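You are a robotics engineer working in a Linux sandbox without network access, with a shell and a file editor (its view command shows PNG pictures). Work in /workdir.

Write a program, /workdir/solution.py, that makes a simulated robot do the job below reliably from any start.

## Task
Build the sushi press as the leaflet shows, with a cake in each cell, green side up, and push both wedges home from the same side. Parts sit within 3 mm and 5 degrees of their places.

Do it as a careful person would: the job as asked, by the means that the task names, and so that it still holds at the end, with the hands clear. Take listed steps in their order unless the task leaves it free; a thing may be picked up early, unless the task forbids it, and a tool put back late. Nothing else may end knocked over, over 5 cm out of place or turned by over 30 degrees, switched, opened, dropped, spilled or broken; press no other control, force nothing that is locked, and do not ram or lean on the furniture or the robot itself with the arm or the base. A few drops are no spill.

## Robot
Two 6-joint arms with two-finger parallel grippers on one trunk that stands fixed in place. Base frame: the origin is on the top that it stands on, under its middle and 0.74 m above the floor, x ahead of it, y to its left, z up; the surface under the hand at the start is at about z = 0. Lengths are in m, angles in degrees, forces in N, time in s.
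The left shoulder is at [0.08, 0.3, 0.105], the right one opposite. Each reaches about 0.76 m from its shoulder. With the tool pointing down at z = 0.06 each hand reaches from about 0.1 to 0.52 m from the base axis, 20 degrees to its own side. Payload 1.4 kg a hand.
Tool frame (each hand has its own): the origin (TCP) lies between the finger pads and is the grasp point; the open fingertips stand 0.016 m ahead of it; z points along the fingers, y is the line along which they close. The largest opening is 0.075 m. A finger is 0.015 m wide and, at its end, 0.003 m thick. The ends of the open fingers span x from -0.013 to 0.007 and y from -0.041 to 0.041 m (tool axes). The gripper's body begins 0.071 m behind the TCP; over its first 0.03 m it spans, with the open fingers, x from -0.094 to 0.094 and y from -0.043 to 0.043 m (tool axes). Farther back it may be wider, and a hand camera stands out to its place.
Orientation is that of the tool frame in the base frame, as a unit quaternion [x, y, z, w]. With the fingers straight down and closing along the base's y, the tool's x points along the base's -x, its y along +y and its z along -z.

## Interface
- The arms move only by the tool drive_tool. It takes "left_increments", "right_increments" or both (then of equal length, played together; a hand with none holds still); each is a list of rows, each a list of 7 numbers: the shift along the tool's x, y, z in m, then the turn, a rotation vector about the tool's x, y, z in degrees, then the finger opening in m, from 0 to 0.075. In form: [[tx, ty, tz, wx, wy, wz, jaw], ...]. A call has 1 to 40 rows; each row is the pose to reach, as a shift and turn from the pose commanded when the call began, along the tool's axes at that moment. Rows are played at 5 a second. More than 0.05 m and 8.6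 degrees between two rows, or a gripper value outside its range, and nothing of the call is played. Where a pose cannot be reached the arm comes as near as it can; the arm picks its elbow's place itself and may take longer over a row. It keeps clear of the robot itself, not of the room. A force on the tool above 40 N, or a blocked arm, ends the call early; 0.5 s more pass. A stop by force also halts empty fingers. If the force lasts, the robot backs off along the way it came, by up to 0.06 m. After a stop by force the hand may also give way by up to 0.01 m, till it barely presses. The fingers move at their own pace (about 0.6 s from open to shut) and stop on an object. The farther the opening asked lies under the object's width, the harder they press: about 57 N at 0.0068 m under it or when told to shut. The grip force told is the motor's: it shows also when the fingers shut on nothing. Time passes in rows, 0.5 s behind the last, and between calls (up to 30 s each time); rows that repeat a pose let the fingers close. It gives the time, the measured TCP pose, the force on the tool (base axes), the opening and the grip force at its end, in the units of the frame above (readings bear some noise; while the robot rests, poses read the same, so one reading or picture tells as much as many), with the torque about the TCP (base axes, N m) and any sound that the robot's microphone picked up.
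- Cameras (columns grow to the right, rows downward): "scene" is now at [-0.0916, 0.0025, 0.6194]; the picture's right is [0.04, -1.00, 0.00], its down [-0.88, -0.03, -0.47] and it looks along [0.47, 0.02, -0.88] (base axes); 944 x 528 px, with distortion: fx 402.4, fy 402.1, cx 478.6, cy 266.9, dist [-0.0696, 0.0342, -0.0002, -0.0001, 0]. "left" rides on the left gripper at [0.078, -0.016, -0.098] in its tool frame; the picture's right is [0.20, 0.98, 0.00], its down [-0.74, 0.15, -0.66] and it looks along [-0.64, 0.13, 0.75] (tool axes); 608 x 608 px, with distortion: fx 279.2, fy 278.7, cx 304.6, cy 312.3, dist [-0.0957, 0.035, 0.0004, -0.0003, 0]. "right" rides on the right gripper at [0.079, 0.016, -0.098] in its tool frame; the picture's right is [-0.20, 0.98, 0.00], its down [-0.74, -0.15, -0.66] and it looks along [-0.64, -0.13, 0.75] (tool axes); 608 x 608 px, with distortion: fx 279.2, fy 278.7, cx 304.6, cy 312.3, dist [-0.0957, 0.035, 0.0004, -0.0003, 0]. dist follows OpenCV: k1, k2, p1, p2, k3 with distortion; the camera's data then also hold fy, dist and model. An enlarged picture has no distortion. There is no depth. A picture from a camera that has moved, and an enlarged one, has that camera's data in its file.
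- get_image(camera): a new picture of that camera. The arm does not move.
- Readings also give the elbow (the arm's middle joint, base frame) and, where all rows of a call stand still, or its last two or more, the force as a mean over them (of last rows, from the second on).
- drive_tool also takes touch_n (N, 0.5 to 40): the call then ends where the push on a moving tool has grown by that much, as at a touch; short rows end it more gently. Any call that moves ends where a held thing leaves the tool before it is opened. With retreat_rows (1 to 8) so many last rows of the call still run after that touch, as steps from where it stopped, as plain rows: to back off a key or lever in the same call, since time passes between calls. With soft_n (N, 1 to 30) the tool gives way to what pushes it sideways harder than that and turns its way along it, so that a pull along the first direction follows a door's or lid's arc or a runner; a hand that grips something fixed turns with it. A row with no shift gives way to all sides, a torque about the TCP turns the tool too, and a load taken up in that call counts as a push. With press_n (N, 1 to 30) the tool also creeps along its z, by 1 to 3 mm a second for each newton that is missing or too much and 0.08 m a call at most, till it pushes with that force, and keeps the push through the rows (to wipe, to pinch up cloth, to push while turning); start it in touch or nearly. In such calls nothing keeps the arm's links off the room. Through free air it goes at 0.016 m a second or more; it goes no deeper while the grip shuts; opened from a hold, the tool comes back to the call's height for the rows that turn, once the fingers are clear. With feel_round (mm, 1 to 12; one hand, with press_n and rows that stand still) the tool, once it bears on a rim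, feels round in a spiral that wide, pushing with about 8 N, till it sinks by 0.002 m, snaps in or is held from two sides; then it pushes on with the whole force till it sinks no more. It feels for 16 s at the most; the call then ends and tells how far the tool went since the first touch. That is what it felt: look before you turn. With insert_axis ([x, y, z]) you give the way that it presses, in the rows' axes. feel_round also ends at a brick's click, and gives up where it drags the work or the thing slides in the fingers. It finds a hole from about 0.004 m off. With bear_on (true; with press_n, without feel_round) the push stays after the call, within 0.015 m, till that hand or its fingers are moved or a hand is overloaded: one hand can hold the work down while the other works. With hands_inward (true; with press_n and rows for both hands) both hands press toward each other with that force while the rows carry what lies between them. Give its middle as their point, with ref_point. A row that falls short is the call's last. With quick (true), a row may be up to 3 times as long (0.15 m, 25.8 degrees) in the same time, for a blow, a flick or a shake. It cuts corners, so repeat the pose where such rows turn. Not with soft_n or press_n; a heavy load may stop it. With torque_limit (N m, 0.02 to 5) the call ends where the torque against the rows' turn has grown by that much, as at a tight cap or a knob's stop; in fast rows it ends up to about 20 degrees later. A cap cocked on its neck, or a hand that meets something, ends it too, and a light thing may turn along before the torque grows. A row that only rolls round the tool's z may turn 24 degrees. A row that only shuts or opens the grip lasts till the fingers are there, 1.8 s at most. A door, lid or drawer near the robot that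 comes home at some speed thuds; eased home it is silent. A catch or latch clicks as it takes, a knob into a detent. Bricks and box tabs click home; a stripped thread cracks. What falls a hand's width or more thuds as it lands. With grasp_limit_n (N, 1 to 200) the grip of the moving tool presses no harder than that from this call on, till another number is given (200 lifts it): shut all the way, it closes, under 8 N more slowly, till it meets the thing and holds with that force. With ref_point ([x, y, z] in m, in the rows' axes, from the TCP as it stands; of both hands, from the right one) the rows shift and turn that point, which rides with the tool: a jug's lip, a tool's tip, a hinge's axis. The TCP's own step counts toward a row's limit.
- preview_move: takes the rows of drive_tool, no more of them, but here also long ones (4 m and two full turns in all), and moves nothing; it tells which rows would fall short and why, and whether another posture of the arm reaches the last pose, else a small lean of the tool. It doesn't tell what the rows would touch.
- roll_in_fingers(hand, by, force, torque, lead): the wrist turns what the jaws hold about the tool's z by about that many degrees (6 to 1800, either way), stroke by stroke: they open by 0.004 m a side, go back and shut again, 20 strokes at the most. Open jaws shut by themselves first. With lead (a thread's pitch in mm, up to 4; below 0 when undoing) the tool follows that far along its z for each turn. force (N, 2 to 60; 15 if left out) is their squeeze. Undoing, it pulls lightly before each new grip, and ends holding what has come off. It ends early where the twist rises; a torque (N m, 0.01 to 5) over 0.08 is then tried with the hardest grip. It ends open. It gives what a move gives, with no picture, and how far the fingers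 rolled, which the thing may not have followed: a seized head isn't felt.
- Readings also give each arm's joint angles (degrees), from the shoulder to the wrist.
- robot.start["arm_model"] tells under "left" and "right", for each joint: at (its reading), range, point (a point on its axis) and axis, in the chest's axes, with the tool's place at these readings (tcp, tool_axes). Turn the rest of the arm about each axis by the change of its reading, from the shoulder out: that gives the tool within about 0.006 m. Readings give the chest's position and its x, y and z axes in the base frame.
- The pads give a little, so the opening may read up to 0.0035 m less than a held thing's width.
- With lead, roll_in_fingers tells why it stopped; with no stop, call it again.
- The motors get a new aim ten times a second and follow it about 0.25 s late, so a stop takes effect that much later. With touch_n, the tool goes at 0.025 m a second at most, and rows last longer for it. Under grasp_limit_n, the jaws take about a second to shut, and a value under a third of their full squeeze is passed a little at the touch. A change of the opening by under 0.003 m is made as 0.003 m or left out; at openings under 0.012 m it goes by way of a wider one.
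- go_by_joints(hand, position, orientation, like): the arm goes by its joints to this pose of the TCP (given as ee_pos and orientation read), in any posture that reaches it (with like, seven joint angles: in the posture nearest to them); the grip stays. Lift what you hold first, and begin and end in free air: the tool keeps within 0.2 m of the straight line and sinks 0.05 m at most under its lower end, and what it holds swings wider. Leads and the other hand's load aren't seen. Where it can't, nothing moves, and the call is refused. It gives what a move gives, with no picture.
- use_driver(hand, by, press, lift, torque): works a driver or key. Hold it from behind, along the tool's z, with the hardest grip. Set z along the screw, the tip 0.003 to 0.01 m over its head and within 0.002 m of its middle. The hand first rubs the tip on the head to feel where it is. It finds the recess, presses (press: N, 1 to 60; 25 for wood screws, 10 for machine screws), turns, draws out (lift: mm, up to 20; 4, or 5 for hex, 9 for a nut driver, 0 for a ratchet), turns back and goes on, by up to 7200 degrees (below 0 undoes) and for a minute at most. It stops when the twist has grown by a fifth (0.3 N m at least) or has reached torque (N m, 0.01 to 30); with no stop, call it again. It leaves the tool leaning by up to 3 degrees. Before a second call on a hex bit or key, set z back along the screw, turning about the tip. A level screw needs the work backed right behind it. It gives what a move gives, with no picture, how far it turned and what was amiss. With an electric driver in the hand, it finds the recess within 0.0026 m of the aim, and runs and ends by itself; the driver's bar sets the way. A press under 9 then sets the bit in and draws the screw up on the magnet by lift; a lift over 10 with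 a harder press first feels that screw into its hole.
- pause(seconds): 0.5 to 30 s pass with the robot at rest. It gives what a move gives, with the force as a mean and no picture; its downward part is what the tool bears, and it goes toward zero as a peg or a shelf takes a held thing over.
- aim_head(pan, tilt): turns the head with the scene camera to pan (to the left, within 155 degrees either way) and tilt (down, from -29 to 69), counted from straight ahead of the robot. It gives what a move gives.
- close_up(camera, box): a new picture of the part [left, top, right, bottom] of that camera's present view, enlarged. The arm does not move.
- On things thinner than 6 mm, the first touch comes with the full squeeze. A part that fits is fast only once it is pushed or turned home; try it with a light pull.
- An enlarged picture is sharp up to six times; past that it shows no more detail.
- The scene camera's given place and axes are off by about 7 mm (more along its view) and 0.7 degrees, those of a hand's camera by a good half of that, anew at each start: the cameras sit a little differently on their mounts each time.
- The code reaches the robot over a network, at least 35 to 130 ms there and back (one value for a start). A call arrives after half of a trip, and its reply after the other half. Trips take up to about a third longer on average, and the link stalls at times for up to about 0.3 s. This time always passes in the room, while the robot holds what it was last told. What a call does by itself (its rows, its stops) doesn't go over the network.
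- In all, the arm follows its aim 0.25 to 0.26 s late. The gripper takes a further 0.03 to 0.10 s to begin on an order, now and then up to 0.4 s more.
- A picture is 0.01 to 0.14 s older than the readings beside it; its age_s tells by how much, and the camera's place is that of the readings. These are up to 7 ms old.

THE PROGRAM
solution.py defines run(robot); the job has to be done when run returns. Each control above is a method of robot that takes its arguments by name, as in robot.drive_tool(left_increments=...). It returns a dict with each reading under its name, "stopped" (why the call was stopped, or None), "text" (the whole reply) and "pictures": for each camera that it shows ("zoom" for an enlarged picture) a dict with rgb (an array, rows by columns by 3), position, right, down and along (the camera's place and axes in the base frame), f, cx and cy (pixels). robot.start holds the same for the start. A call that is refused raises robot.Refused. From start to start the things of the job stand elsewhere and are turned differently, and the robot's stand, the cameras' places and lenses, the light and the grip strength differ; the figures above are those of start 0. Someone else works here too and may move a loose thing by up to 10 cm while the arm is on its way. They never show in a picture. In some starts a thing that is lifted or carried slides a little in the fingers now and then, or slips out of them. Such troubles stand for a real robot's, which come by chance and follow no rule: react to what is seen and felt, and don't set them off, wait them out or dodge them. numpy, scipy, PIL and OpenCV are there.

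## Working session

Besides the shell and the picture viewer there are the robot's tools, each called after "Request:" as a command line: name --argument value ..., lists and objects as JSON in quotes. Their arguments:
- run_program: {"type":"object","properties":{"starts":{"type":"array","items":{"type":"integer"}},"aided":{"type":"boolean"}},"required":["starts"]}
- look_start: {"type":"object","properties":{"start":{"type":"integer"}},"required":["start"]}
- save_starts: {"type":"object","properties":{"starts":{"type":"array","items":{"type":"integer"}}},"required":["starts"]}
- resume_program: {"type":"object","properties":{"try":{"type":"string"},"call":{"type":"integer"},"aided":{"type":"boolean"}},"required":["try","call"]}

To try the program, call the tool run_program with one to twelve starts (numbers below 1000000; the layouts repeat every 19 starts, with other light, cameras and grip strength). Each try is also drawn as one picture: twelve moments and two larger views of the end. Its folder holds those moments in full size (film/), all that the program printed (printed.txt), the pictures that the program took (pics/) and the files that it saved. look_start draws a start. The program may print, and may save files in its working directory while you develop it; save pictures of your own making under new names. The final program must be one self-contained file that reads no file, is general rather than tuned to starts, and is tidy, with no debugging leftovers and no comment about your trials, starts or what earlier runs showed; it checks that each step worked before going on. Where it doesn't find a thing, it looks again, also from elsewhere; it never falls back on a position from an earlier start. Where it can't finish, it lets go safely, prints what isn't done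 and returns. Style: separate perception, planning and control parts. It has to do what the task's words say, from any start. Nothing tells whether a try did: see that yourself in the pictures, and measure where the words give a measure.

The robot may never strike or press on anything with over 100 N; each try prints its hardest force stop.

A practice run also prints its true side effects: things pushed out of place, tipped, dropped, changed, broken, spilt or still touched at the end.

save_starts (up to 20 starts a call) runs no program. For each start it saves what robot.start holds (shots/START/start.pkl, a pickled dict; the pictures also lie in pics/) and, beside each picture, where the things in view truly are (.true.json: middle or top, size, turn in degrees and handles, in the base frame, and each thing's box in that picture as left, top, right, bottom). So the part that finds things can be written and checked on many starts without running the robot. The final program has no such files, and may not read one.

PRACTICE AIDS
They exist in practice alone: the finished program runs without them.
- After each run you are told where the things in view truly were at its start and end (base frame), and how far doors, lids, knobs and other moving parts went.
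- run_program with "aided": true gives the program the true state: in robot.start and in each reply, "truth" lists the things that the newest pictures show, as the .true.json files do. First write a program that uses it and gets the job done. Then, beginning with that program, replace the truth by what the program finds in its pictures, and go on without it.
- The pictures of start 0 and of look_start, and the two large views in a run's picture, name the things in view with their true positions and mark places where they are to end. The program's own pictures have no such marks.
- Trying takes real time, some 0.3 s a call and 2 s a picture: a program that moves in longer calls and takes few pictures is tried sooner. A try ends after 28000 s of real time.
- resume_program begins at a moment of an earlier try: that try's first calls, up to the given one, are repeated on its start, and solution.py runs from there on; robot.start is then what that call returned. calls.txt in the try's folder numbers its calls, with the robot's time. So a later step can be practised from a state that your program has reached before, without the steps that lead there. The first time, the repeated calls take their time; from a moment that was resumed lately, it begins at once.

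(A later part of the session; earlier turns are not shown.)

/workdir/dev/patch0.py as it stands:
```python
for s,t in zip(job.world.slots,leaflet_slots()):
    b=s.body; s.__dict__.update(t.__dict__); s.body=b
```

View /workdir/dev/a.png

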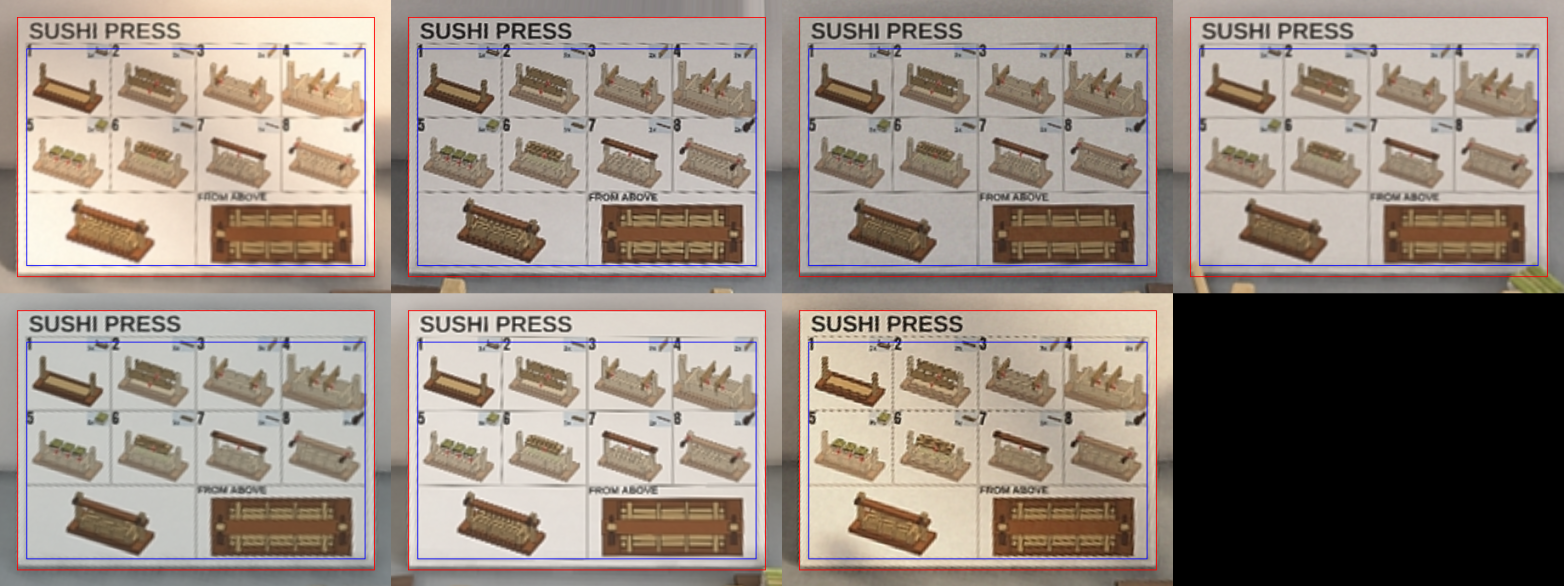

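```bash
cd /workdir && cp dev/patch0.py dev/patch.py && wc -l src/* && cat src/70_job.py
```

```text
    96 src/10_geometry.py
   131 src/20_solids.py
    43 src/22_robot_shapes.py
   113 src/24_shapes.py
   412 src/30_vision.py
   228 src/32_search.py
   117 src/34_world.py
   137 src/40_kinematics.py
   194 src/50_space.py
    99 src/52_grips.py
   316 src/54_routes.py
   177 src/60_arms.py
   306 src/62_eyes.py
   443 src/70_job.py
  2812 total

# ======================================================================================
# Control: the job
# ======================================================================================
FOLDED = np.array([0, 0, 0, 70, 0, 0]) * DEG
GROPING = (0, 0, 2.5, -2.5, 5, -5)
MOVES_PER_SLOT, PUSHES = 16, 4


class Job:
    """Builds the press slot by slot, and looks after each step whether it worked."""

    def __init__(self, robot):
        self.rig, self.world = Rig(robot), World()
        self.arms = {side: Arm(self.rig, side) for side in SIDES}
        self.calibrations = {side: arm.calibration for side, arm in self.arms.items()}
        self.eyes = Eyes(self.rig, self.arms, self.world)

    # ---------------------------------------------------------------- getting about
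    def mover(self, arm):
        others = [node for other in self.arms.values() if other is not arm for node in other.nodes()]
        return arm.mover(Space(self.world.obstacles(without=arm.held) + others))

    def travel(self, arm, q):
        margins = (10 * MM, 5 * MM) if arm.calibrated else (24 * MM, 14 * MM)
        path = self.mover(arm).path(arm.q, q, margins)
        if path is None:
            raise Trouble(f'no free way for the {arm.side} arm')
        arm.follow(path)

    def park(self, arm):
        if travel(arm.q, PARKED[arm.side]) > 30 * MM:
            self.travel(arm, PARKED[arm.side])

    def use(self, side):
        """Gets the other arm out of the way and this one ready."""
        arm = self.arms[side]
        for other in self.arms.values():
            if other is not arm:
                self.park(other)
        if not arm.calibrated:
            self.calibrate(arm)
        return arm

    def calibrate(self, arm):
        """Looks at the press from postures that tell most about where the arm truly is."""
        base, good = self.world.base, 0
        arm.set_jaw(WIDEST)
        postures = self.mover(arm).viewpoints(base.T[:3, 3] + 0.04 * Z, (0.2, 0.32), [], 60)
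        for _ in range(min(10, len(postures))):
            gains = [np.linalg.slogdet(arm.calibration.expected_camera(q)[1])[1] - 2 * travel(arm.q, q) for q in postures]
            self.travel(arm, postures.pop(int(np.argmax(gains))))
            if self.eyes.check_press():
                arm.calibration.doubt(1.0 * bool(good))
                raise Trouble('the press has been moved')
            view = self.eyes.hand_view(arm, base.corners() if good > 1 else None, 10 * MM)
            good += self.eyes.fit_press(arm, [view])
            if good == 5:
                arm.calibrated = True
                return
        arm.calibration.doubt(1.0 * bool(good))
        raise Trouble(f'the {arm.side} camera does not make out the press')

    # ---------------------------------------------------------------- finding things
    def prepare(self):
        for arm in self.arms.values():
            arm.follow([arm.q, FOLDED, PARKED[arm.side]])
        pan = self.rig.readings['head pan, tilt'][0]
        for change in (0, 15, -15, 35, -35):
            self.eyes.aim_head(pan + change)
            wide = self.eyes.find_base()
            if wide:
                self.sweep(self.eyes.survey(wide))
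                return
        raise Trouble('the base of the press is not to be seen')

    def survey(self, kind):
        for arm in self.arms.values():
            self.park(arm)
        self.sweep(self.eyes.survey(), kind)

    def sweep(self, wide, needed=None):
        """Searches with the hands' cameras for missing parts where the scene camera could not see; for a needed kind, everywhere."""
        grid = np.stack(np.meshgrid(*[np.arange(*span, 0.02) for span in self.world.zone()], [0.02], indexing='ij'), -1)[:, :, 0]
        spots = grid.reshape(-1, 3)
        weights = np.where(wide.inside(wide.project(spots), 10) & wide.unhidden(spots, self.world.bodies), 1.0, 8.0)
        weights[(spots[:, 0] < 0.04) | ~in_sight(spots.mean(0) + 100 * Z, spots, self.world.obstacles()[1:], 0.0)] = 0.0
        if self.world.lost_at is not None:
            weights *= 1 + 30 * (np.linalg.norm((spots - self.world.lost_at)[:, :2], axis=1) < 0.06)
        for _ in range(14):
            urgent = needed and self.lacks(needed)
            if not self.world.missing(RESTS) or self.holder() or not (urgent or (weights > 1).sum() > 12):
                return
            target = spots[(ndimage.gaussian_filter(weights.reshape(grid.shape[:2]), 3).ravel() * (weights > 0)).argmax()]
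            weights[np.linalg.norm(spots - target, axis=1) < 0.05] = 0.0
            arm = self.use('left' if target[1] > 0 else 'right')
            if self.turn_camera_to(arm, target):
                view = self.eyes.search_missing(arm)
                near = np.linalg.norm(spots - arm.camera.T[:3, 3], axis=1) < 0.42
                weights[near & view.inside(view.project(spots), 50) & view.unhidden(spots, self.world.bodies)] = 0.0

    def lacks(self, kind):
        """Whether no part of that kind is known to lie about, or one of them has been lost."""
        lost = self.world.lost_at is not None and self.world.missing([kind])
        return bool(lost) or not any(body.kind == kind for body in self.world.loose())

    def turn_camera_to(self, arm, target, without=None):
        """Takes the hand to a new place from which its camera sees a point; False if there is none."""
        self.back_off(arm)
        arm.set_jaw(WIDEST)
        postures = self.mover(arm).viewpoints(target, (0.17, 0.3), self.world.obstacles(without)[1:], 12)
        postures = [q for q in postures if travel(arm.q, q) > 60 * MM]
        if postures:
            self.travel(arm, min(postures, key=lambda q: travel(arm.q, q)))
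        return bool(postures)

    # ---------------------------------------------------------------- taking a part
    def pick(self, slot):
        choice = choose_part(self.world, self.calibrations, slot)
        if choice is None:
            raise Trouble(f'no {slot.kind} can be taken')
        router, visit = choice
        arm, body = self.use(visit.side), router.body
        self.hover(arm, visit.T, visit)
        if not self.eyes.fit_loose(arm, body):
            self.eyes.find_again(arm, body)
            return
        if slot.has_taken(self.world.base, body):
            self.world.seat(slot, body)
            slot.visit = visit
            return
        planned, visit = visit, router.take(arm.side, visit.grip, body.T)
        if visit is None or np.greater(distance(visit.T, planned.T), (9 * MM, 12 * DEG)).any():
            return
        self.grasp(arm, body, visit)

    def back_off(self, arm):
        way = self.mover(arm).way_out(arm.q, 20 * MM)
        if way:
            arm.follow(way)

    def grasp(self, arm, body, visit):
        grip = visit.grip
        arm.jaw = visit.jaw
        body.failed_grips += (grip.T,)
        arm.slide(moved(visit.T, visit.away))
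        arm.feel_to(moved(visit.T, 4 * MM * unit(visit.away)), LIGHT_TOUCH)
        if arm.feel_to(visit.T, LIGHT_TOUCH) > 3 * MM:
            arm.slide(moved(visit.T, visit.away))
            raise Trouble(f'the fingers met something on their way to the {body.kind}')
        if body.kind == 'cake':
            arm.shut_softly(grip.width)
        else:
            arm.set_jaw(0.0, grasp_limit_n=SQUEEZE)
        if not least_width(body.kind, grip.width) < arm.width() < grip.width + 3 * MM:
            arm.set_jaw(max(visit.jaw, min(arm.width() + 6 * MM, WIDEST)))
            arm.slide(moved(visit.T, visit.away))
            raise Trouble(f'the fingers did not close on the {body.kind} as they should')
        arm.take_hold(body, grip)
        height = body.middle()[2]
        arm.slide(moved(arm.tool(), FIRST_LIFT * Z))
        seen = self.eyes.fit_held(arm, [self.eyes.hand_view(arm, body.corners(), 10 * MM)])
        if body.middle()[2] < height + FIRST_LIFT / 2:
            self.release(arm, visit)
            raise Trouble(f'the {body.kind} did not come up with the fingers')
        body.failed_grips = body.failed_grips[:-1]
        if seen and body.kind != 'cake' and not grip.askew.any():
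            self.eyes.learn_from_grip(arm, grip)

    # ---------------------------------------------------------------- putting it down
    def put(self, arm, slot):
        self.eyes.check_press()
        router = Router(self.world, self.calibrations, arm.held, slot)
        visit = router.next_visit(arm.side, arm.grip())
        if visit is None:
            raise Trouble(f'no place for the {arm.held.kind} as it is held')
        if visit.drop is None:
            self.set_down(arm, visit)
        else:
            self.insert(arm, slot, router, visit)

    def carry_to(self, arm, part):
        self.travel(arm, arm.calibration.joints(part @ arm.grip().T))

    def look_at_held(self, arm, *points):
        """Fits the held part anew and gives the hand's view. The bar's ends show only in the scene camera."""
        views = [self.eyes.hand_view(arm, np.vstack([arm.held.corners(), *points]), 15 * MM)]
        if arm.held.kind == 'bar':
            views.append(self.eyes.scene_view(arm.held.corners(), 15 * MM))
        self.eyes.fit_held(arm, views)
        return views[0]

    def release(self, arm, visit):
        arm.let_go(visit.jaw)
        if arm.slide(moved(arm.tool(), visit.away)):
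            raise Trouble('the opened hand is caught')

    def set_down(self, arm, visit):
        body = arm.held
        self.carry_to(arm, moved(visit.part, 25 * MM * Z))
        self.look_at_held(arm)
        arm.slide(moved(visit.part, 12 * MM * Z) @ arm.grip().T)
        arm.feel_to(moved(visit.part, -3 * MM * Z) @ arm.grip().T, LIGHT_TOUCH)
        self.release(arm, visit)
        body.T = self.world.ground().resting_prior(body, 1, 1).mean
        body.rested += (body.T,)

    def insert(self, arm, slot, router, visit):
        body, base = arm.held, self.world.base
        home = inverse(base.T) @ moved(visit.part, -visit.drop * router.way)

        def part_at(out):
            return base.T @ moved(home, out * slot.way)
        self.carry_to(arm, part_at(slot.clear))
        self.align(arm, part_at(slot.clear), part_at(0))
        visit = router.seat(arm.side, arm.grip())
        if visit is None or distance(visit.part, part_at(0))[1] > 1:
            return
        mouth = slot.entry + 5 * MM
        if slot.clear > mouth + 10 * MM:
            arm.feel_to(part_at(mouth) @ arm.grip().T, LIGHT_TOUCH)
            self.align(arm, part_at(mouth), part_at(0))
        for attempt, aside in enumerate(GROPING[:1] if body.kind == 'cake' else GROPING):
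            unsure = aside * (0.6 if body.kind == 'wedge' else 1) * MM * unit(np.cross(arm.tool()[:3, 1], router.way))
            if attempt:
                arm.slide(part_at(mouth) @ arm.grip().T)
                if self.eyes.check_press():
                    break
                self.align(arm, moved(part_at(mouth), unsure), part_at(0))
            if body.kind == 'wedge':
                entered = self.thread(arm, moved(part_at(slot.entry - 8 * MM), unsure), part_at(visit.drop))
            elif body.kind == 'cake':
                entered = all(self.lower_cake(arm, part_at(out)) for out in (slot.entry - 4.5 * MM, visit.drop))
            else:
                entered = self.lower(arm, moved(part_at(visit.drop), unsure), not visit.drop)
            if entered:
                self.release(arm, visit)
                self.world.seat(slot, body)
                slot.visit = visit
                self.confirm(arm, slot)
                return
            print(f'The {slot.name} stuck short of its place.')
        arm.slide(moved(arm.tool(), (part_at(slot.clear) - body.T)[:3, 3]))

    def lower(self, arm, part, to_rest):
        """Lowers the held part to a pose, and a little beyond if it is to come to rest there; False if it sticks."""
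        beyond = 1.5 * MM * to_rest
        force = LIGHT_TOUCH if arm.held.kind in ('cake', 'lid') else FIRM_TOUCH
        arm.feel_to(moved(part, -beyond * Z) @ arm.grip().T, force)
        return arm.held.T[2, 3] - part[2, 3] < 2.5 * MM

    def thread(self, arm, begun, home):
        """Puts a wedge's tip into its post and pushes it on; False if the tip missed. The light press yields to a miss unfelt."""
        arm.feel_to(begun @ arm.grip().T, LIGHT_TOUCH)
        seen = self.eyes.fit_pushed_press(arm, self.look_at_held(arm, apply(home, arm.held.shape.corners)))
        if not seen or (inverse(arm.held.T) @ begun)[1, 3] > 4.5 * MM:
            return False
        arm.feel_to(home @ arm.grip().T, LIGHT_TOUCH)
        return True

    def lower_cake(self, arm, part):
        """Lowers a cake to a pose; False if it met something. It then turns in the light grip, mostly unfelt."""
        reached, before = self.lower(arm, part, False), arm.held.corners()
        self.look_at_held(arm)
        return reached and np.linalg.norm(arm.held.corners() - before, axis=1).max() < 3.5 * MM

    def align(self, arm, part, home):
        """Brings the held part to a pose by the press, as the hand's camera sees them both."""
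        corners = arm.held.shape.corners
        for _ in range(4):
            view = self.look_at_held(arm, apply(home, corners))
            if not self.eyes.fit_press(arm, [view]) and not self.eyes.fit_press(arm, [self.eyes.hand_view(arm)]):
                arm.calibration.doubt(0.15)
                raise Trouble('the press does not show where it should')
            error = np.linalg.norm(arm.held.corners() - apply(part, corners), axis=1).max()
            if error > 0.6 * MM:
                arm.feel_to(part @ arm.grip().T, FIRM_TOUCH)
            if error < 2.5 * MM:
                return

    def inspect(self, arm, slot):
        """Fits a part that was let go in its slot, if need be also from elsewhere; False if it doesn't show."""
        body, seen = slot.body, False
        for attempt in range(3):
            self.world.seat(slot, body)
            if not attempt or self.turn_camera_to(arm, body.middle() + body.shape.centre[2] * Z, body):
                seen = self.eyes.fit_seated(arm, slot, slot.visit.drop or 0.0)
            if seen and (attempt or slot.has_taken(self.world.base, body)):
                break
        return seen

    def confirm(self, arm, slot):
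        """Looks whether the part has gone into its place; if not, it counts as loose again."""
        body, seen = slot.body, self.inspect(arm, slot)
        if seen and slot.has_taken(self.world.base, body):
            if body.kind != 'wedge':
                self.world.seat(slot, body)
            return True
        print(f'The {slot.name} does not sit in its place.')
        slot.body = None
        body.ride_on(None)
        if not seen:
            self.world.forget(body)
        return False

    # ---------------------------------------------------------------- the wedges
    def drive_home(self, slot):
        """Looks at a wedge in its post and pushes it to its depth; True if it was there already."""
        base, further, visit = self.world.base, 0.0, wedge_squeeze(self.world, self.calibrations, slot)
        arm = self.use(visit.side)
        self.hover(arm, visit.T, visit)
        for push in range(PUSHES):
            if not self.confirm(arm, slot):
                return False
            if slot.holds(base, slot.body):
                return push == 0
            depth = slot.offset(base, slot.body)[0][1]
            further -= np.clip(depth / 2, -1 * MM, 1 * MM) * bool(push)
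            if depth > PLAY['wedge'][0][1] * MM:
                self.draw_back(self.use(slot.visit.side), slot)
            visit = wedge_squeeze(self.world, self.calibrations, slot, further)
            arm = self.use(visit.side)
            self.squeeze_in(arm, slot, visit)
        self.confirm(arm, slot)
        return False

    def squeeze_in(self, arm, slot, visit):
        behind = min(0.0, slot.offset(self.world.base, slot.body)[0][1] + 9 * MM) * visit.part[:3, 1]
        self.hover(arm, moved(visit.T, behind), visit)
        self.eyes.fit_press(arm, [self.eyes.hand_view(arm, slot.body.corners(), 60 * MM)], without=slot.body)
        if arm.feel_to(moved(visit.T, behind), LIGHT_TOUCH) < 4 * MM:
            arm.slide(visit.T)
            for jaw in visit.grip.width + np.array([12, 8, 4, 0]) * MM:
                arm.set_jaw(jaw, grasp_limit_n=GENTLE_SQUEEZE)
            arm.set_jaw(visit.jaw)
        arm.slide(moved(arm.tool(), visit.away))
        self.eyes.check_press()

    def draw_back(self, arm, slot):
        """Takes a wedge that has gone too deep by the head again, and leaves it short of its place."""
        body, visit = slot.body, slot.visit
        taking, way = body.T @ shift(y=-3 * MM) @ visit.grip.T, slot.offset(self.world.base, body)[0][1] + slot.drops[0]
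        self.hover(arm, taking, visit)
        arm.feel_to(taking, LIGHT_TOUCH)
        arm.set_jaw(0.0, grasp_limit_n=GENTLE_SQUEEZE)
        if abs(arm.width() - visit.grip.width) < 2 * MM:
            arm.slide(moved(arm.tool(), -way * body.T[:3, 1]))
            body.T = body.T @ shift(y=-way)
        arm.set_jaw(visit.jaw)
        arm.slide(moved(arm.tool(), visit.away))

    def hover(self, arm, T, visit):
        """Brings the hand, opened as for the visit, to where it would set out for a pose."""
        if abs(arm.jaw - visit.jaw) > 1 * MM:
            self.back_off(arm)
            arm.set_jaw(visit.jaw)
        if distance(arm.tool(), moved(T, visit.away))[0] > 20 * MM or distance(arm.tool(), T)[1] > 10 * DEG:
            self.travel(arm, arm.calibration.joints(moved(T, visit.away)))
        else:
            arm.slide(moved(T, visit.away))

    # ---------------------------------------------------------------- the whole
    def holder(self):
        return next((arm for arm in self.arms.values() if arm.held), None)

    def recover(self, slot):
        """Finds out anew where things are after something went wrong."""
        for arm in self.arms.values():
            if arm.has_lost_hold():
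                body = arm.part_with()
                self.back_off(arm)
                arm.set_jaw(WIDEST)
                self.eyes.find_again(arm, body)
        self.survey(slot.kind)
        if not self.holder() and self.lacks(slot.kind):
            raise Trouble(f'a {slot.kind} is not to be found')

    def fill(self, slot):
        troubled = False
        for _ in range(MOVES_PER_SLOT):
            try:
                if troubled or (not self.holder() and self.lacks(slot.kind)):
                    self.recover(slot)
                troubled = False
                if self.holder():
                    self.put(self.holder(), slot)
                else:
                    self.pick(slot)
            except Trouble as trouble:
                print(f'{slot.name}: {trouble}.')
                troubled = True
            if slot.body:
                self.world.lost_at = None
                return True
        return False

    def build(self):
        """Fills the slots in their order. Work on one wedge can loosen the other, so they are seen to in turn."""
        self.prepare()
        wedges = [slot for slot in self.world.slots if slot.kind == 'wedge']
        for round_ in range(1, 2 * PUSHES):
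            if not all(slot.body or self.fill(slot) for slot in self.world.slots):
                return
            try:
                if self.drive_home(wedges[round_ % 2]) and round_ > 1 and not self.world.unfinished():
                    return
            except Trouble as trouble:
                print(f'Pushing a wedge home: {trouble}.')

    def unload(self, arm):
        """Lays the held part on the table or, if no place is found there, on whatever is under it."""
        slot = next(slot for slot in self.world.slots if slot.kind == arm.held.kind)
        visit = Router(self.world, self.calibrations, arm.held, slot).relay(arm.side, arm.grip())[1]
        if visit:
            self.set_down(arm, visit)
        else:
            arm.feel_to(moved(arm.tool(), -arm.held.corners()[:, 2].min() * Z), LIGHT_TOUCH)
            arm.let_go(min(arm.width() + 10 * MM, WIDEST))

    def leave(self):
        """Empties both hands and takes them clear."""
        for arm in sorted(self.arms.values(), key=lambda arm: arm.held is None):
            for _ in range(3):
                try:
                    if arm.has_lost_hold():
                        arm.part_with()
                    if arm.held:
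                        self.unload(arm)
                    self.park(arm)
                    break
                except Trouble as trouble:
                    print(f'Clearing the {arm.side} hand: {trouble}.')


def run(robot):
    job = Job(robot)
    try:
        job.build()
    except Trouble as trouble:
        print(f'Giving up: {trouble}.')
    job.leave()
    undone = [slot.name for slot in job.world.unfinished()]
    print('Not in place: ' + ', '.join(undone) + '.' if undone else 'The press is built.')
```

```bash
cd /workdir && cat src/62_eyes.py
```

```text
# ======================================================================================
# Perception: taking pictures and keeping the world up to date
# ======================================================================================
SURE, GOOD, FAIR, POOR = 0.7, 0.52, 0.45, 0.35


def box_round(lens, camera, points, margin):
    """The box of a camera's plain picture that holds the points and a margin (m) round them."""
    points = (np.asarray(points)[:, None] + margin * np.vstack([np.eye(3), -np.eye(3)])).reshape(-1, 3)
    local = apply(inverse(camera), points)
    flat = np.clip(local[:, :2] / np.maximum(local[:, 2:], 0.02), -1.4, 1.4)
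    square = np.minimum((flat ** 2).sum(1, keepdims=True), 2.0)
    pixels = flat * (1 + lens['dist'][0] * square + lens['dist'][1] * square ** 2) * lens['f'] + (lens['cx'], lens['cy'])
    size = np.array(lens['rgb'].shape[1::-1])
    span = size * np.clip((np.ptp(np.clip(pixels, 0, size), axis=0) / size).max(), 0.22, 1)
    middle = (np.clip(pixels, 0, size).min(0) + np.clip(pixels, 0, size).max(0)) / 2
    corner = np.clip(middle - span / 2, 0, size - span)
    return [int(v) for v in np.r_[corner, corner + span]]


def carried_over(covariance, source, target):
    """The covariance of one frame's pose as felt in another frame."""
    A = adjoint(inverse(target) @ source)
    return A @ covariance @ A.T


def lengthwise(body):
    """A covariance for how little the long, plain edges of the bar tell about its place along them."""
    return spread((12 * (body.kind == 'bar'), 0, 0), 0)


def seat_priors(slot, base, fall):
    """The ways in which a part may lie after it was let go that far out of its slot, the right one first."""
    body, home = slot.body, slot.body.T
    if body.kind == 'wedge':
        tipped = home @ shift(y=-10.75 * MM) @ turn(X, 6 * DEG) @ shift(y=7 * MM)
        return [Prior(body, spread((0.7, slack, 0.25), (tilt, 1, 1.5)), T)
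                for T, slack, tilt in ((home, 2.5, 0.4), (tipped, 4, 1.2), (tipped @ shift(y=-10 * MM), 7, 3))]
    twist = min(4.0, 0.15 / body.shape.radius)
    priors = [Prior(body, spread(2 + out / (4 * MM), twist + out / (3 * MM), pose(body.shape.centre)), moved(home, out * base.T[:3, 2]))
              for out in dict.fromkeys((0.0, fall / 2, fall))]
    if body.kind == 'cake':
        tumbles = [turn(axis, angle * DEG) for axis in (X, Y) for angle in (30, -30, 60, -60, 90, -90)] + [OVERTURNED]
        priors += [Prior(body, spread(4, 8, pose(body.shape.centre)), home @ lying('cake', tumble)) for tumble in tumbles]
    return priors + [Prior(body, priors[0].covariance, T) for T in body.look_alikes()]


class Eyes:
    """Takes pictures and fits the world and the arms' calibrations to them."""

    def __init__(self, rig, arms, world):
        self.rig, self.arms, self.world = rig, arms, world
        self.lenses, self.whites = rig.robot.start['pictures'], {}
        self.scene = self.scene_prior = None

    def _picture(self, name, camera=None, points=None, margin=0.0):
        lens = self.lenses[name]
        box = [0, 0, *lens['rgb'].shape[1::-1]] if points is None else box_round(lens, camera.T, points, margin)
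        return self.rig.call('close_up', camera=name, box=box)['pictures']['zoom']

    def _classified(self, name, view, whole):
        """Whole pictures tell the colour of the table in this camera, by which materials are told apart."""
        whites = self.whites.setdefault(name, [])
        white = view.table_colour() if whole and len(whites) < 3 else None
        if white is not None:
            whites.append(white)
        view.classify(np.median(whites, axis=0) if whites else np.full(3, np.median(view.coarse)))
        return view

    def aim_head(self, pan):
        self.rig.call('aim_head', pan=float(pan), tilt=58.0)
        self.scene = None

    def scene_view(self, points=None, margin=0.0):
        picture = self._picture('scene', self.scene, points, margin)
        if self.scene is None:
            self.scene = Node(told_pose(picture))
            self.scene_prior = Prior(self.scene, spread((5, 5, 8), 0.6))
        screens = [node for arm in self.arms.values() for node in arm.nodes()]
        return self._classified('scene', View(picture, self.scene, screens, 4 * MM), points is None)

    def hand_view(self, arm, points=None, margin=0.0):
        picture = self._picture(arm.side, arm.camera, points, margin)
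        arm.update(told_pose(picture) @ inverse(arm.calibration.told_mount))
        screens = arm.nodes()
        for node in screens[len(LINKS):]:
            node.ride_on(arm.camera)
        view = View(picture, arm.camera, screens[:2] + screens[len(LINKS):-1], (1.2 if arm.calibrated else 4) * MM, True)
        return self._classified(arm.side, view, points is None)

    def _learn(self, arm, covariance):
        arm.calibration.learn(arm.q, arm.camera.T, covariance)

    def _expect(self, arm):
        mean, covariance = arm.calibration.expected_camera(arm.q)
        return Prior(arm.camera, covariance, mean)

    # ---------------------------------------------------------------- the scene camera
    def find_base(self):
        """Finds the base in the whole scene picture."""
        view = self.scene_view()
        zone = self.world.zone() if self.world.home is not None else ((0.1, 0.6), (-0.45, 0.45))
        seated = self.world.press()[1:] if self.world.of_kind('base') else []
        found = search({'base': 1}, [view], [], zone, 0.25 if seated else 0.4)
        if not found:
            return None
        T = max((found[0].T @ flip for flip in symmetries('base')), key=lambda T: T[0, 1])
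        if self.world.home is None:
            self.world.bodies.append(found[0])
            self.world.home = T[:3, 3] * (1, 1, 0)
        self.world.base.T = T
        return view

    def _follow_press(self, views=None):
        """Fits the press to the scene camera's views near its place; gives the agreement, or None if it is hidden."""
        base = self.world.base
        views = views or [self.scene_view(base.corners(), 10 * MM)]
        before, pairs = base.T, [(view, body) for view in views for body in self.world.press()]
        share, number, _ = locate(pairs, self.world.bodies, Prior(base, base.level_spread((2, 2, 0.01), (0.01, 0.01, 1))), 2)
        if share < POOR or number < 150 or np.abs(apply(before, base.shape.corners) - base.corners()).max() < 1.5 * MM:
            base.T = before
        return share if number >= 150 else None

    def check_press(self, views=None):
        """Follows the press in the scene camera, and searches for it if it shows poorly; True if it has been moved."""
        base = self.world.base
        before, share = base.T, self._follow_press(views)
        if share is not None and share < GOOD:
            near = base.T
            rival = self.find_base() and self._follow_press(views)
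            if not rival or rival < max(share + 0.05, FAIR):
                base.T = near
                if share < POOR:
                    raise Trouble('the press is not to be seen')
        return np.abs(apply(before, base.shape.corners) - base.corners()).max() > 4 * MM

    def survey(self, wide=None):
        """Looks the whole table over with the scene camera: forgets what has moved and searches for what is missing."""
        world, first = self.world, wide is not None
        (near, far), (right, left) = world.zone() * (1, 0.97) + ((0.06, 0), (0.04, 0))
        x, y = (near + far) / 2 - 0.04, world.home[1]
        views = [self.scene_view([(a, b, 0) for a in xs for b in ys], 10 * MM)
                 for xs in ((near, x), (x, far)) for ys in ((right + 0.08, y), (y, left - 0.08))]
        views.append(wide or self.scene_view())
        if first:
            self._level_scene(views)
        else:
            self.check_press(views)
        for body in world.loose() + ([] if first else world.of_kind(*BOARDS)):
            traces = trace_all([(view, body) for view in views], world.bodies, 5)
            share, number = agreement(traces, 2.5)
            if share < 0.45 or number < 25:
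                world.bodies.remove(body)
        for kinds in SEARCH_ROUNDS[1:]:
            self._search(kinds, views, 0.4 if kinds == BOARDS else 0.47)
            if first and kinds == BOARDS:
                self._level_scene(views)
                self._find_leaflet(views)
        if first:
            self._level_scene(views)
        return views[-1]

    def _search(self, kinds, views, least):
        """Searches for the missing things of some kinds; again after a find, which may have drawn attention from others."""
        world, found = self.world, True
        while found:
            found = search(world.missing(kinds), views, world.bodies, world.zone(), least)
            world.bodies += found

    def _level_scene(self, views):
        """Corrects the scene camera's pose so that the things found lie flat on the table."""
        world, things = self.world, [body for body in self.world.bodies if body.kind != 'leaflet']
        for reach in (6, 4):
            priors = [(world.ground() if body.kind in RESTS else Ground([])).resting_prior(body, 20, 5) for body in things]
            refine([(view, body) for view in views for body in things], world.bodies, priors + [self.scene_prior], reach)
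        for body in world.of_kind('base', *BOARDS):
            body.T = Ground([]).resting_prior(body, 1, 1).mean

    def _find_leaflet(self, views):
        """The leaflet stands behind the press; where it isn't made out, the arms keep further off."""
        leaflet = Body('leaflet', pose(self.world.home + (0.16, 0, 0)))
        prior = Prior(leaflet, spread((18, 18, 1), (0.3, 1, 4)))
        if locate([(view, leaflet) for view in views], self.world.bodies + [leaflet], prior, 5)[0] < GOOD:
            leaflet.T = moved(prior.mean, -0.02 * X)
        self.world.bodies.append(leaflet)

    # ---------------------------------------------------------------- the hands' cameras
    def fit_press(self, arm, views, without=None):
        """Finds where the hand's camera is against the press; False if the press doesn't show as it should."""
        pairs = [(view, body) for view in views for body in self.world.press() if body is not without]
        before, prior = arm.camera.T, self._expect(arm)
        wider = Prior(arm.camera, prior.covariance + carried_over(spread((1.5, 1.5, 0.5), 0.3), self.world.base.T, before), prior.mean)
        share, number, _ = locate(pairs, self.world.bodies, wider, 3 if arm.calibrated else 8)
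        if share < (POOR if arm.calibrated else FAIR) or number < 100:
            arm.camera.T = before
            return False
        self._learn(arm, refine(pairs, self.world.bodies, [prior], 4)[1][arm.camera])
        return True

    def fit_pushed_press(self, arm, view):
        """The same for a press that the hand may have shifted or tilted, from which the arm must not learn."""
        prior, play = self._expect(arm), spread((1.5, 4, 0.5), (1.2, 0.2, 1.2))
        prior = Prior(arm.camera, prior.covariance + carried_over(play, self.world.base.T, arm.camera.T), arm.camera.T)
        return locate([(view, body) for body in self.world.press()], self.world.bodies, prior, 5)[0] > POOR

    def _likeliest(self, views, priors, handicap, enough):
        """Fits a body from each prior, unless the first agrees well enough; gives the best one's agreement and number.

        Rice is full of edges, so a cake is judged by where its green shows as well.
        """
        body, fits = priors[0].node, []
        for prior in priors:
            body.T = prior.mean
            share, number, _ = locate([(view, body) for view in views], self.world.bodies, prior, 4)
            share *= number / (number + 5)
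            green = views[0].green_match(self.world.bodies) if body.kind == 'cake' else 0.0
            fits.append((share + green - handicap * bool(fits), share, len(fits), body.T))
            if fits[0][1] > enough and body.kind != 'cake':
                break
        _, share, which, body.T = max(fits, key=lambda fit: fit[0])
        return share, which

    def fit_held(self, arm, views):
        """Finds how the held part sits in the fingers: as it was taken, or slid between the pads. False if it doesn't show."""
        body, taken = arm.held, arm.camera.T @ arm.held_at
        pads = inverse(taken) @ arm.tool() @ PAD
        guesses = [(0, (0.7, 1.2, 0.7), (1, 1, 1)), (0, (6, 1.5, 6), (1.5, 10, 1.5))]
        if body.kind == 'cake':
            body.shape = squashed_cake(int(np.abs(pads[:3, 1]).argmax()), min(1.0, round(arm.width() / arm.held_width, 2)))
            guesses += [(tip, (4, 1.5, 4), (1.5, 10, 1.5)) for tip in (25, -25, 50, -50)]
        priors = [Prior(body, spread(shifts, turns, pads) + lengthwise(body) / 3, taken @ pads @ turn(Y, tip * DEG) @ inverse(pads))
                  for tip, shifts, turns in guesses]
        share, slid = self._likeliest(views, priors, 0.08, SURE - 0.05)
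        seen = share > (FAIR if slid else POOR)
        if not seen:
            body.T = taken
        elif (slid or len(views) > 1) and share > GOOD:
            arm.held_at = body.local
        return seen

    def learn_from_grip(self, arm, grip):
        """The part's faces lie against the pads, which shows where the camera is on the hand."""
        mount = inverse(arm.held.T @ grip.square) @ arm.camera.T
        arm.calibration.learn_mount(mount, spread((50, 0.5, 50), (1, 30, 1), inverse(mount) @ PAD))
        arm.calibration.pin(arm.q, arm.camera.T)

    def fit_loose(self, arm, body):
        """Finds a loose part near where it should be, from close by; False if it isn't there."""
        world, view = self.world, self.hand_view(arm, body.corners(), 22 * MM)
        camera_prior, fits = self._expect(arm), []
        for T in [body.T] + body.look_alikes():
            body.T = T
            prior = world.ground().resting_prior(body, 2, 2)
            prior = Prior(body, prior.covariance + lengthwise(body), prior.mean)
            play = carried_over(camera_prior.covariance, arm.camera.T, T) + spread(1.5, min(4.0, 0.1 / body.shape.radius))
            share, number, _ = locate([(view, body)], world.bodies, Prior(body, prior.covariance + play), 5)
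            fits.append((support(share, number) * (0.95 if fits else 1), share, number, prior, body.T))
        _, share, number, prior, body.T = max(fits, key=lambda fit: fit[0])
        if share < SURE - 0.1 * (body.kind != 'wedge'):
            rival = self._search_near(body, [view], 40 * MM)
            if rival and rival.agreement > share + 0.03:
                body.T = rival.T
                return True
        if share < GOOD or number < 40:
            return False
        before = arm.camera.T, body.T
        covariances = refine([(view, body)], world.bodies, [camera_prior, prior], 4)[1]
        if camera_prior.cost() + prior.cost() < 25:
            self._learn(arm, covariances[arm.camera])
        else:
            arm.camera.T, body.T = before
        return True

    def _search_near(self, body, views, reach):
        others = [b for b in self.world.bodies if b is not body]
        found = search({body.kind: 1}, views, others, body.middle()[:2, None] + (-reach, reach))
        return found[0] if found else None

    def find_again(self, arm, body):
        """Searches the hand's whole picture for a part that has gone from its place; forgets it if it isn't there."""
        found = self._search_near(body, [self.hand_view(arm)], 0.14)
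        if found:
            body.T = found.T
        else:
            self.world.forget(body)

    def fit_seated(self, arm, slot, fall):
        """Finds a part that was let go that far out of its slot; False if it doesn't show near there."""
        body, base = slot.body, self.world.base
        view = self.hand_view(arm, body.corners(), 30 * MM)
        self.fit_press(arm, [view], without=body)
        home = body.T
        handicap, enough = 0.12 if body.kind == 'cake' else 0.04, 1.0 if body.kind == 'wedge' else SURE
        share, _ = self._likeliest([view], seat_priors(slot, base, fall), handicap, enough)
        if share <= FAIR:
            body.T = home
        return share > FAIR

    def search_missing(self, arm):
        """Searches the hand's whole picture for whatever is missing; gives the view."""
        view = self.hand_view(arm)
        for kinds in SEARCH_ROUNDS[2:]:
            self._search(kinds, [view], 0.5)
        return view
```

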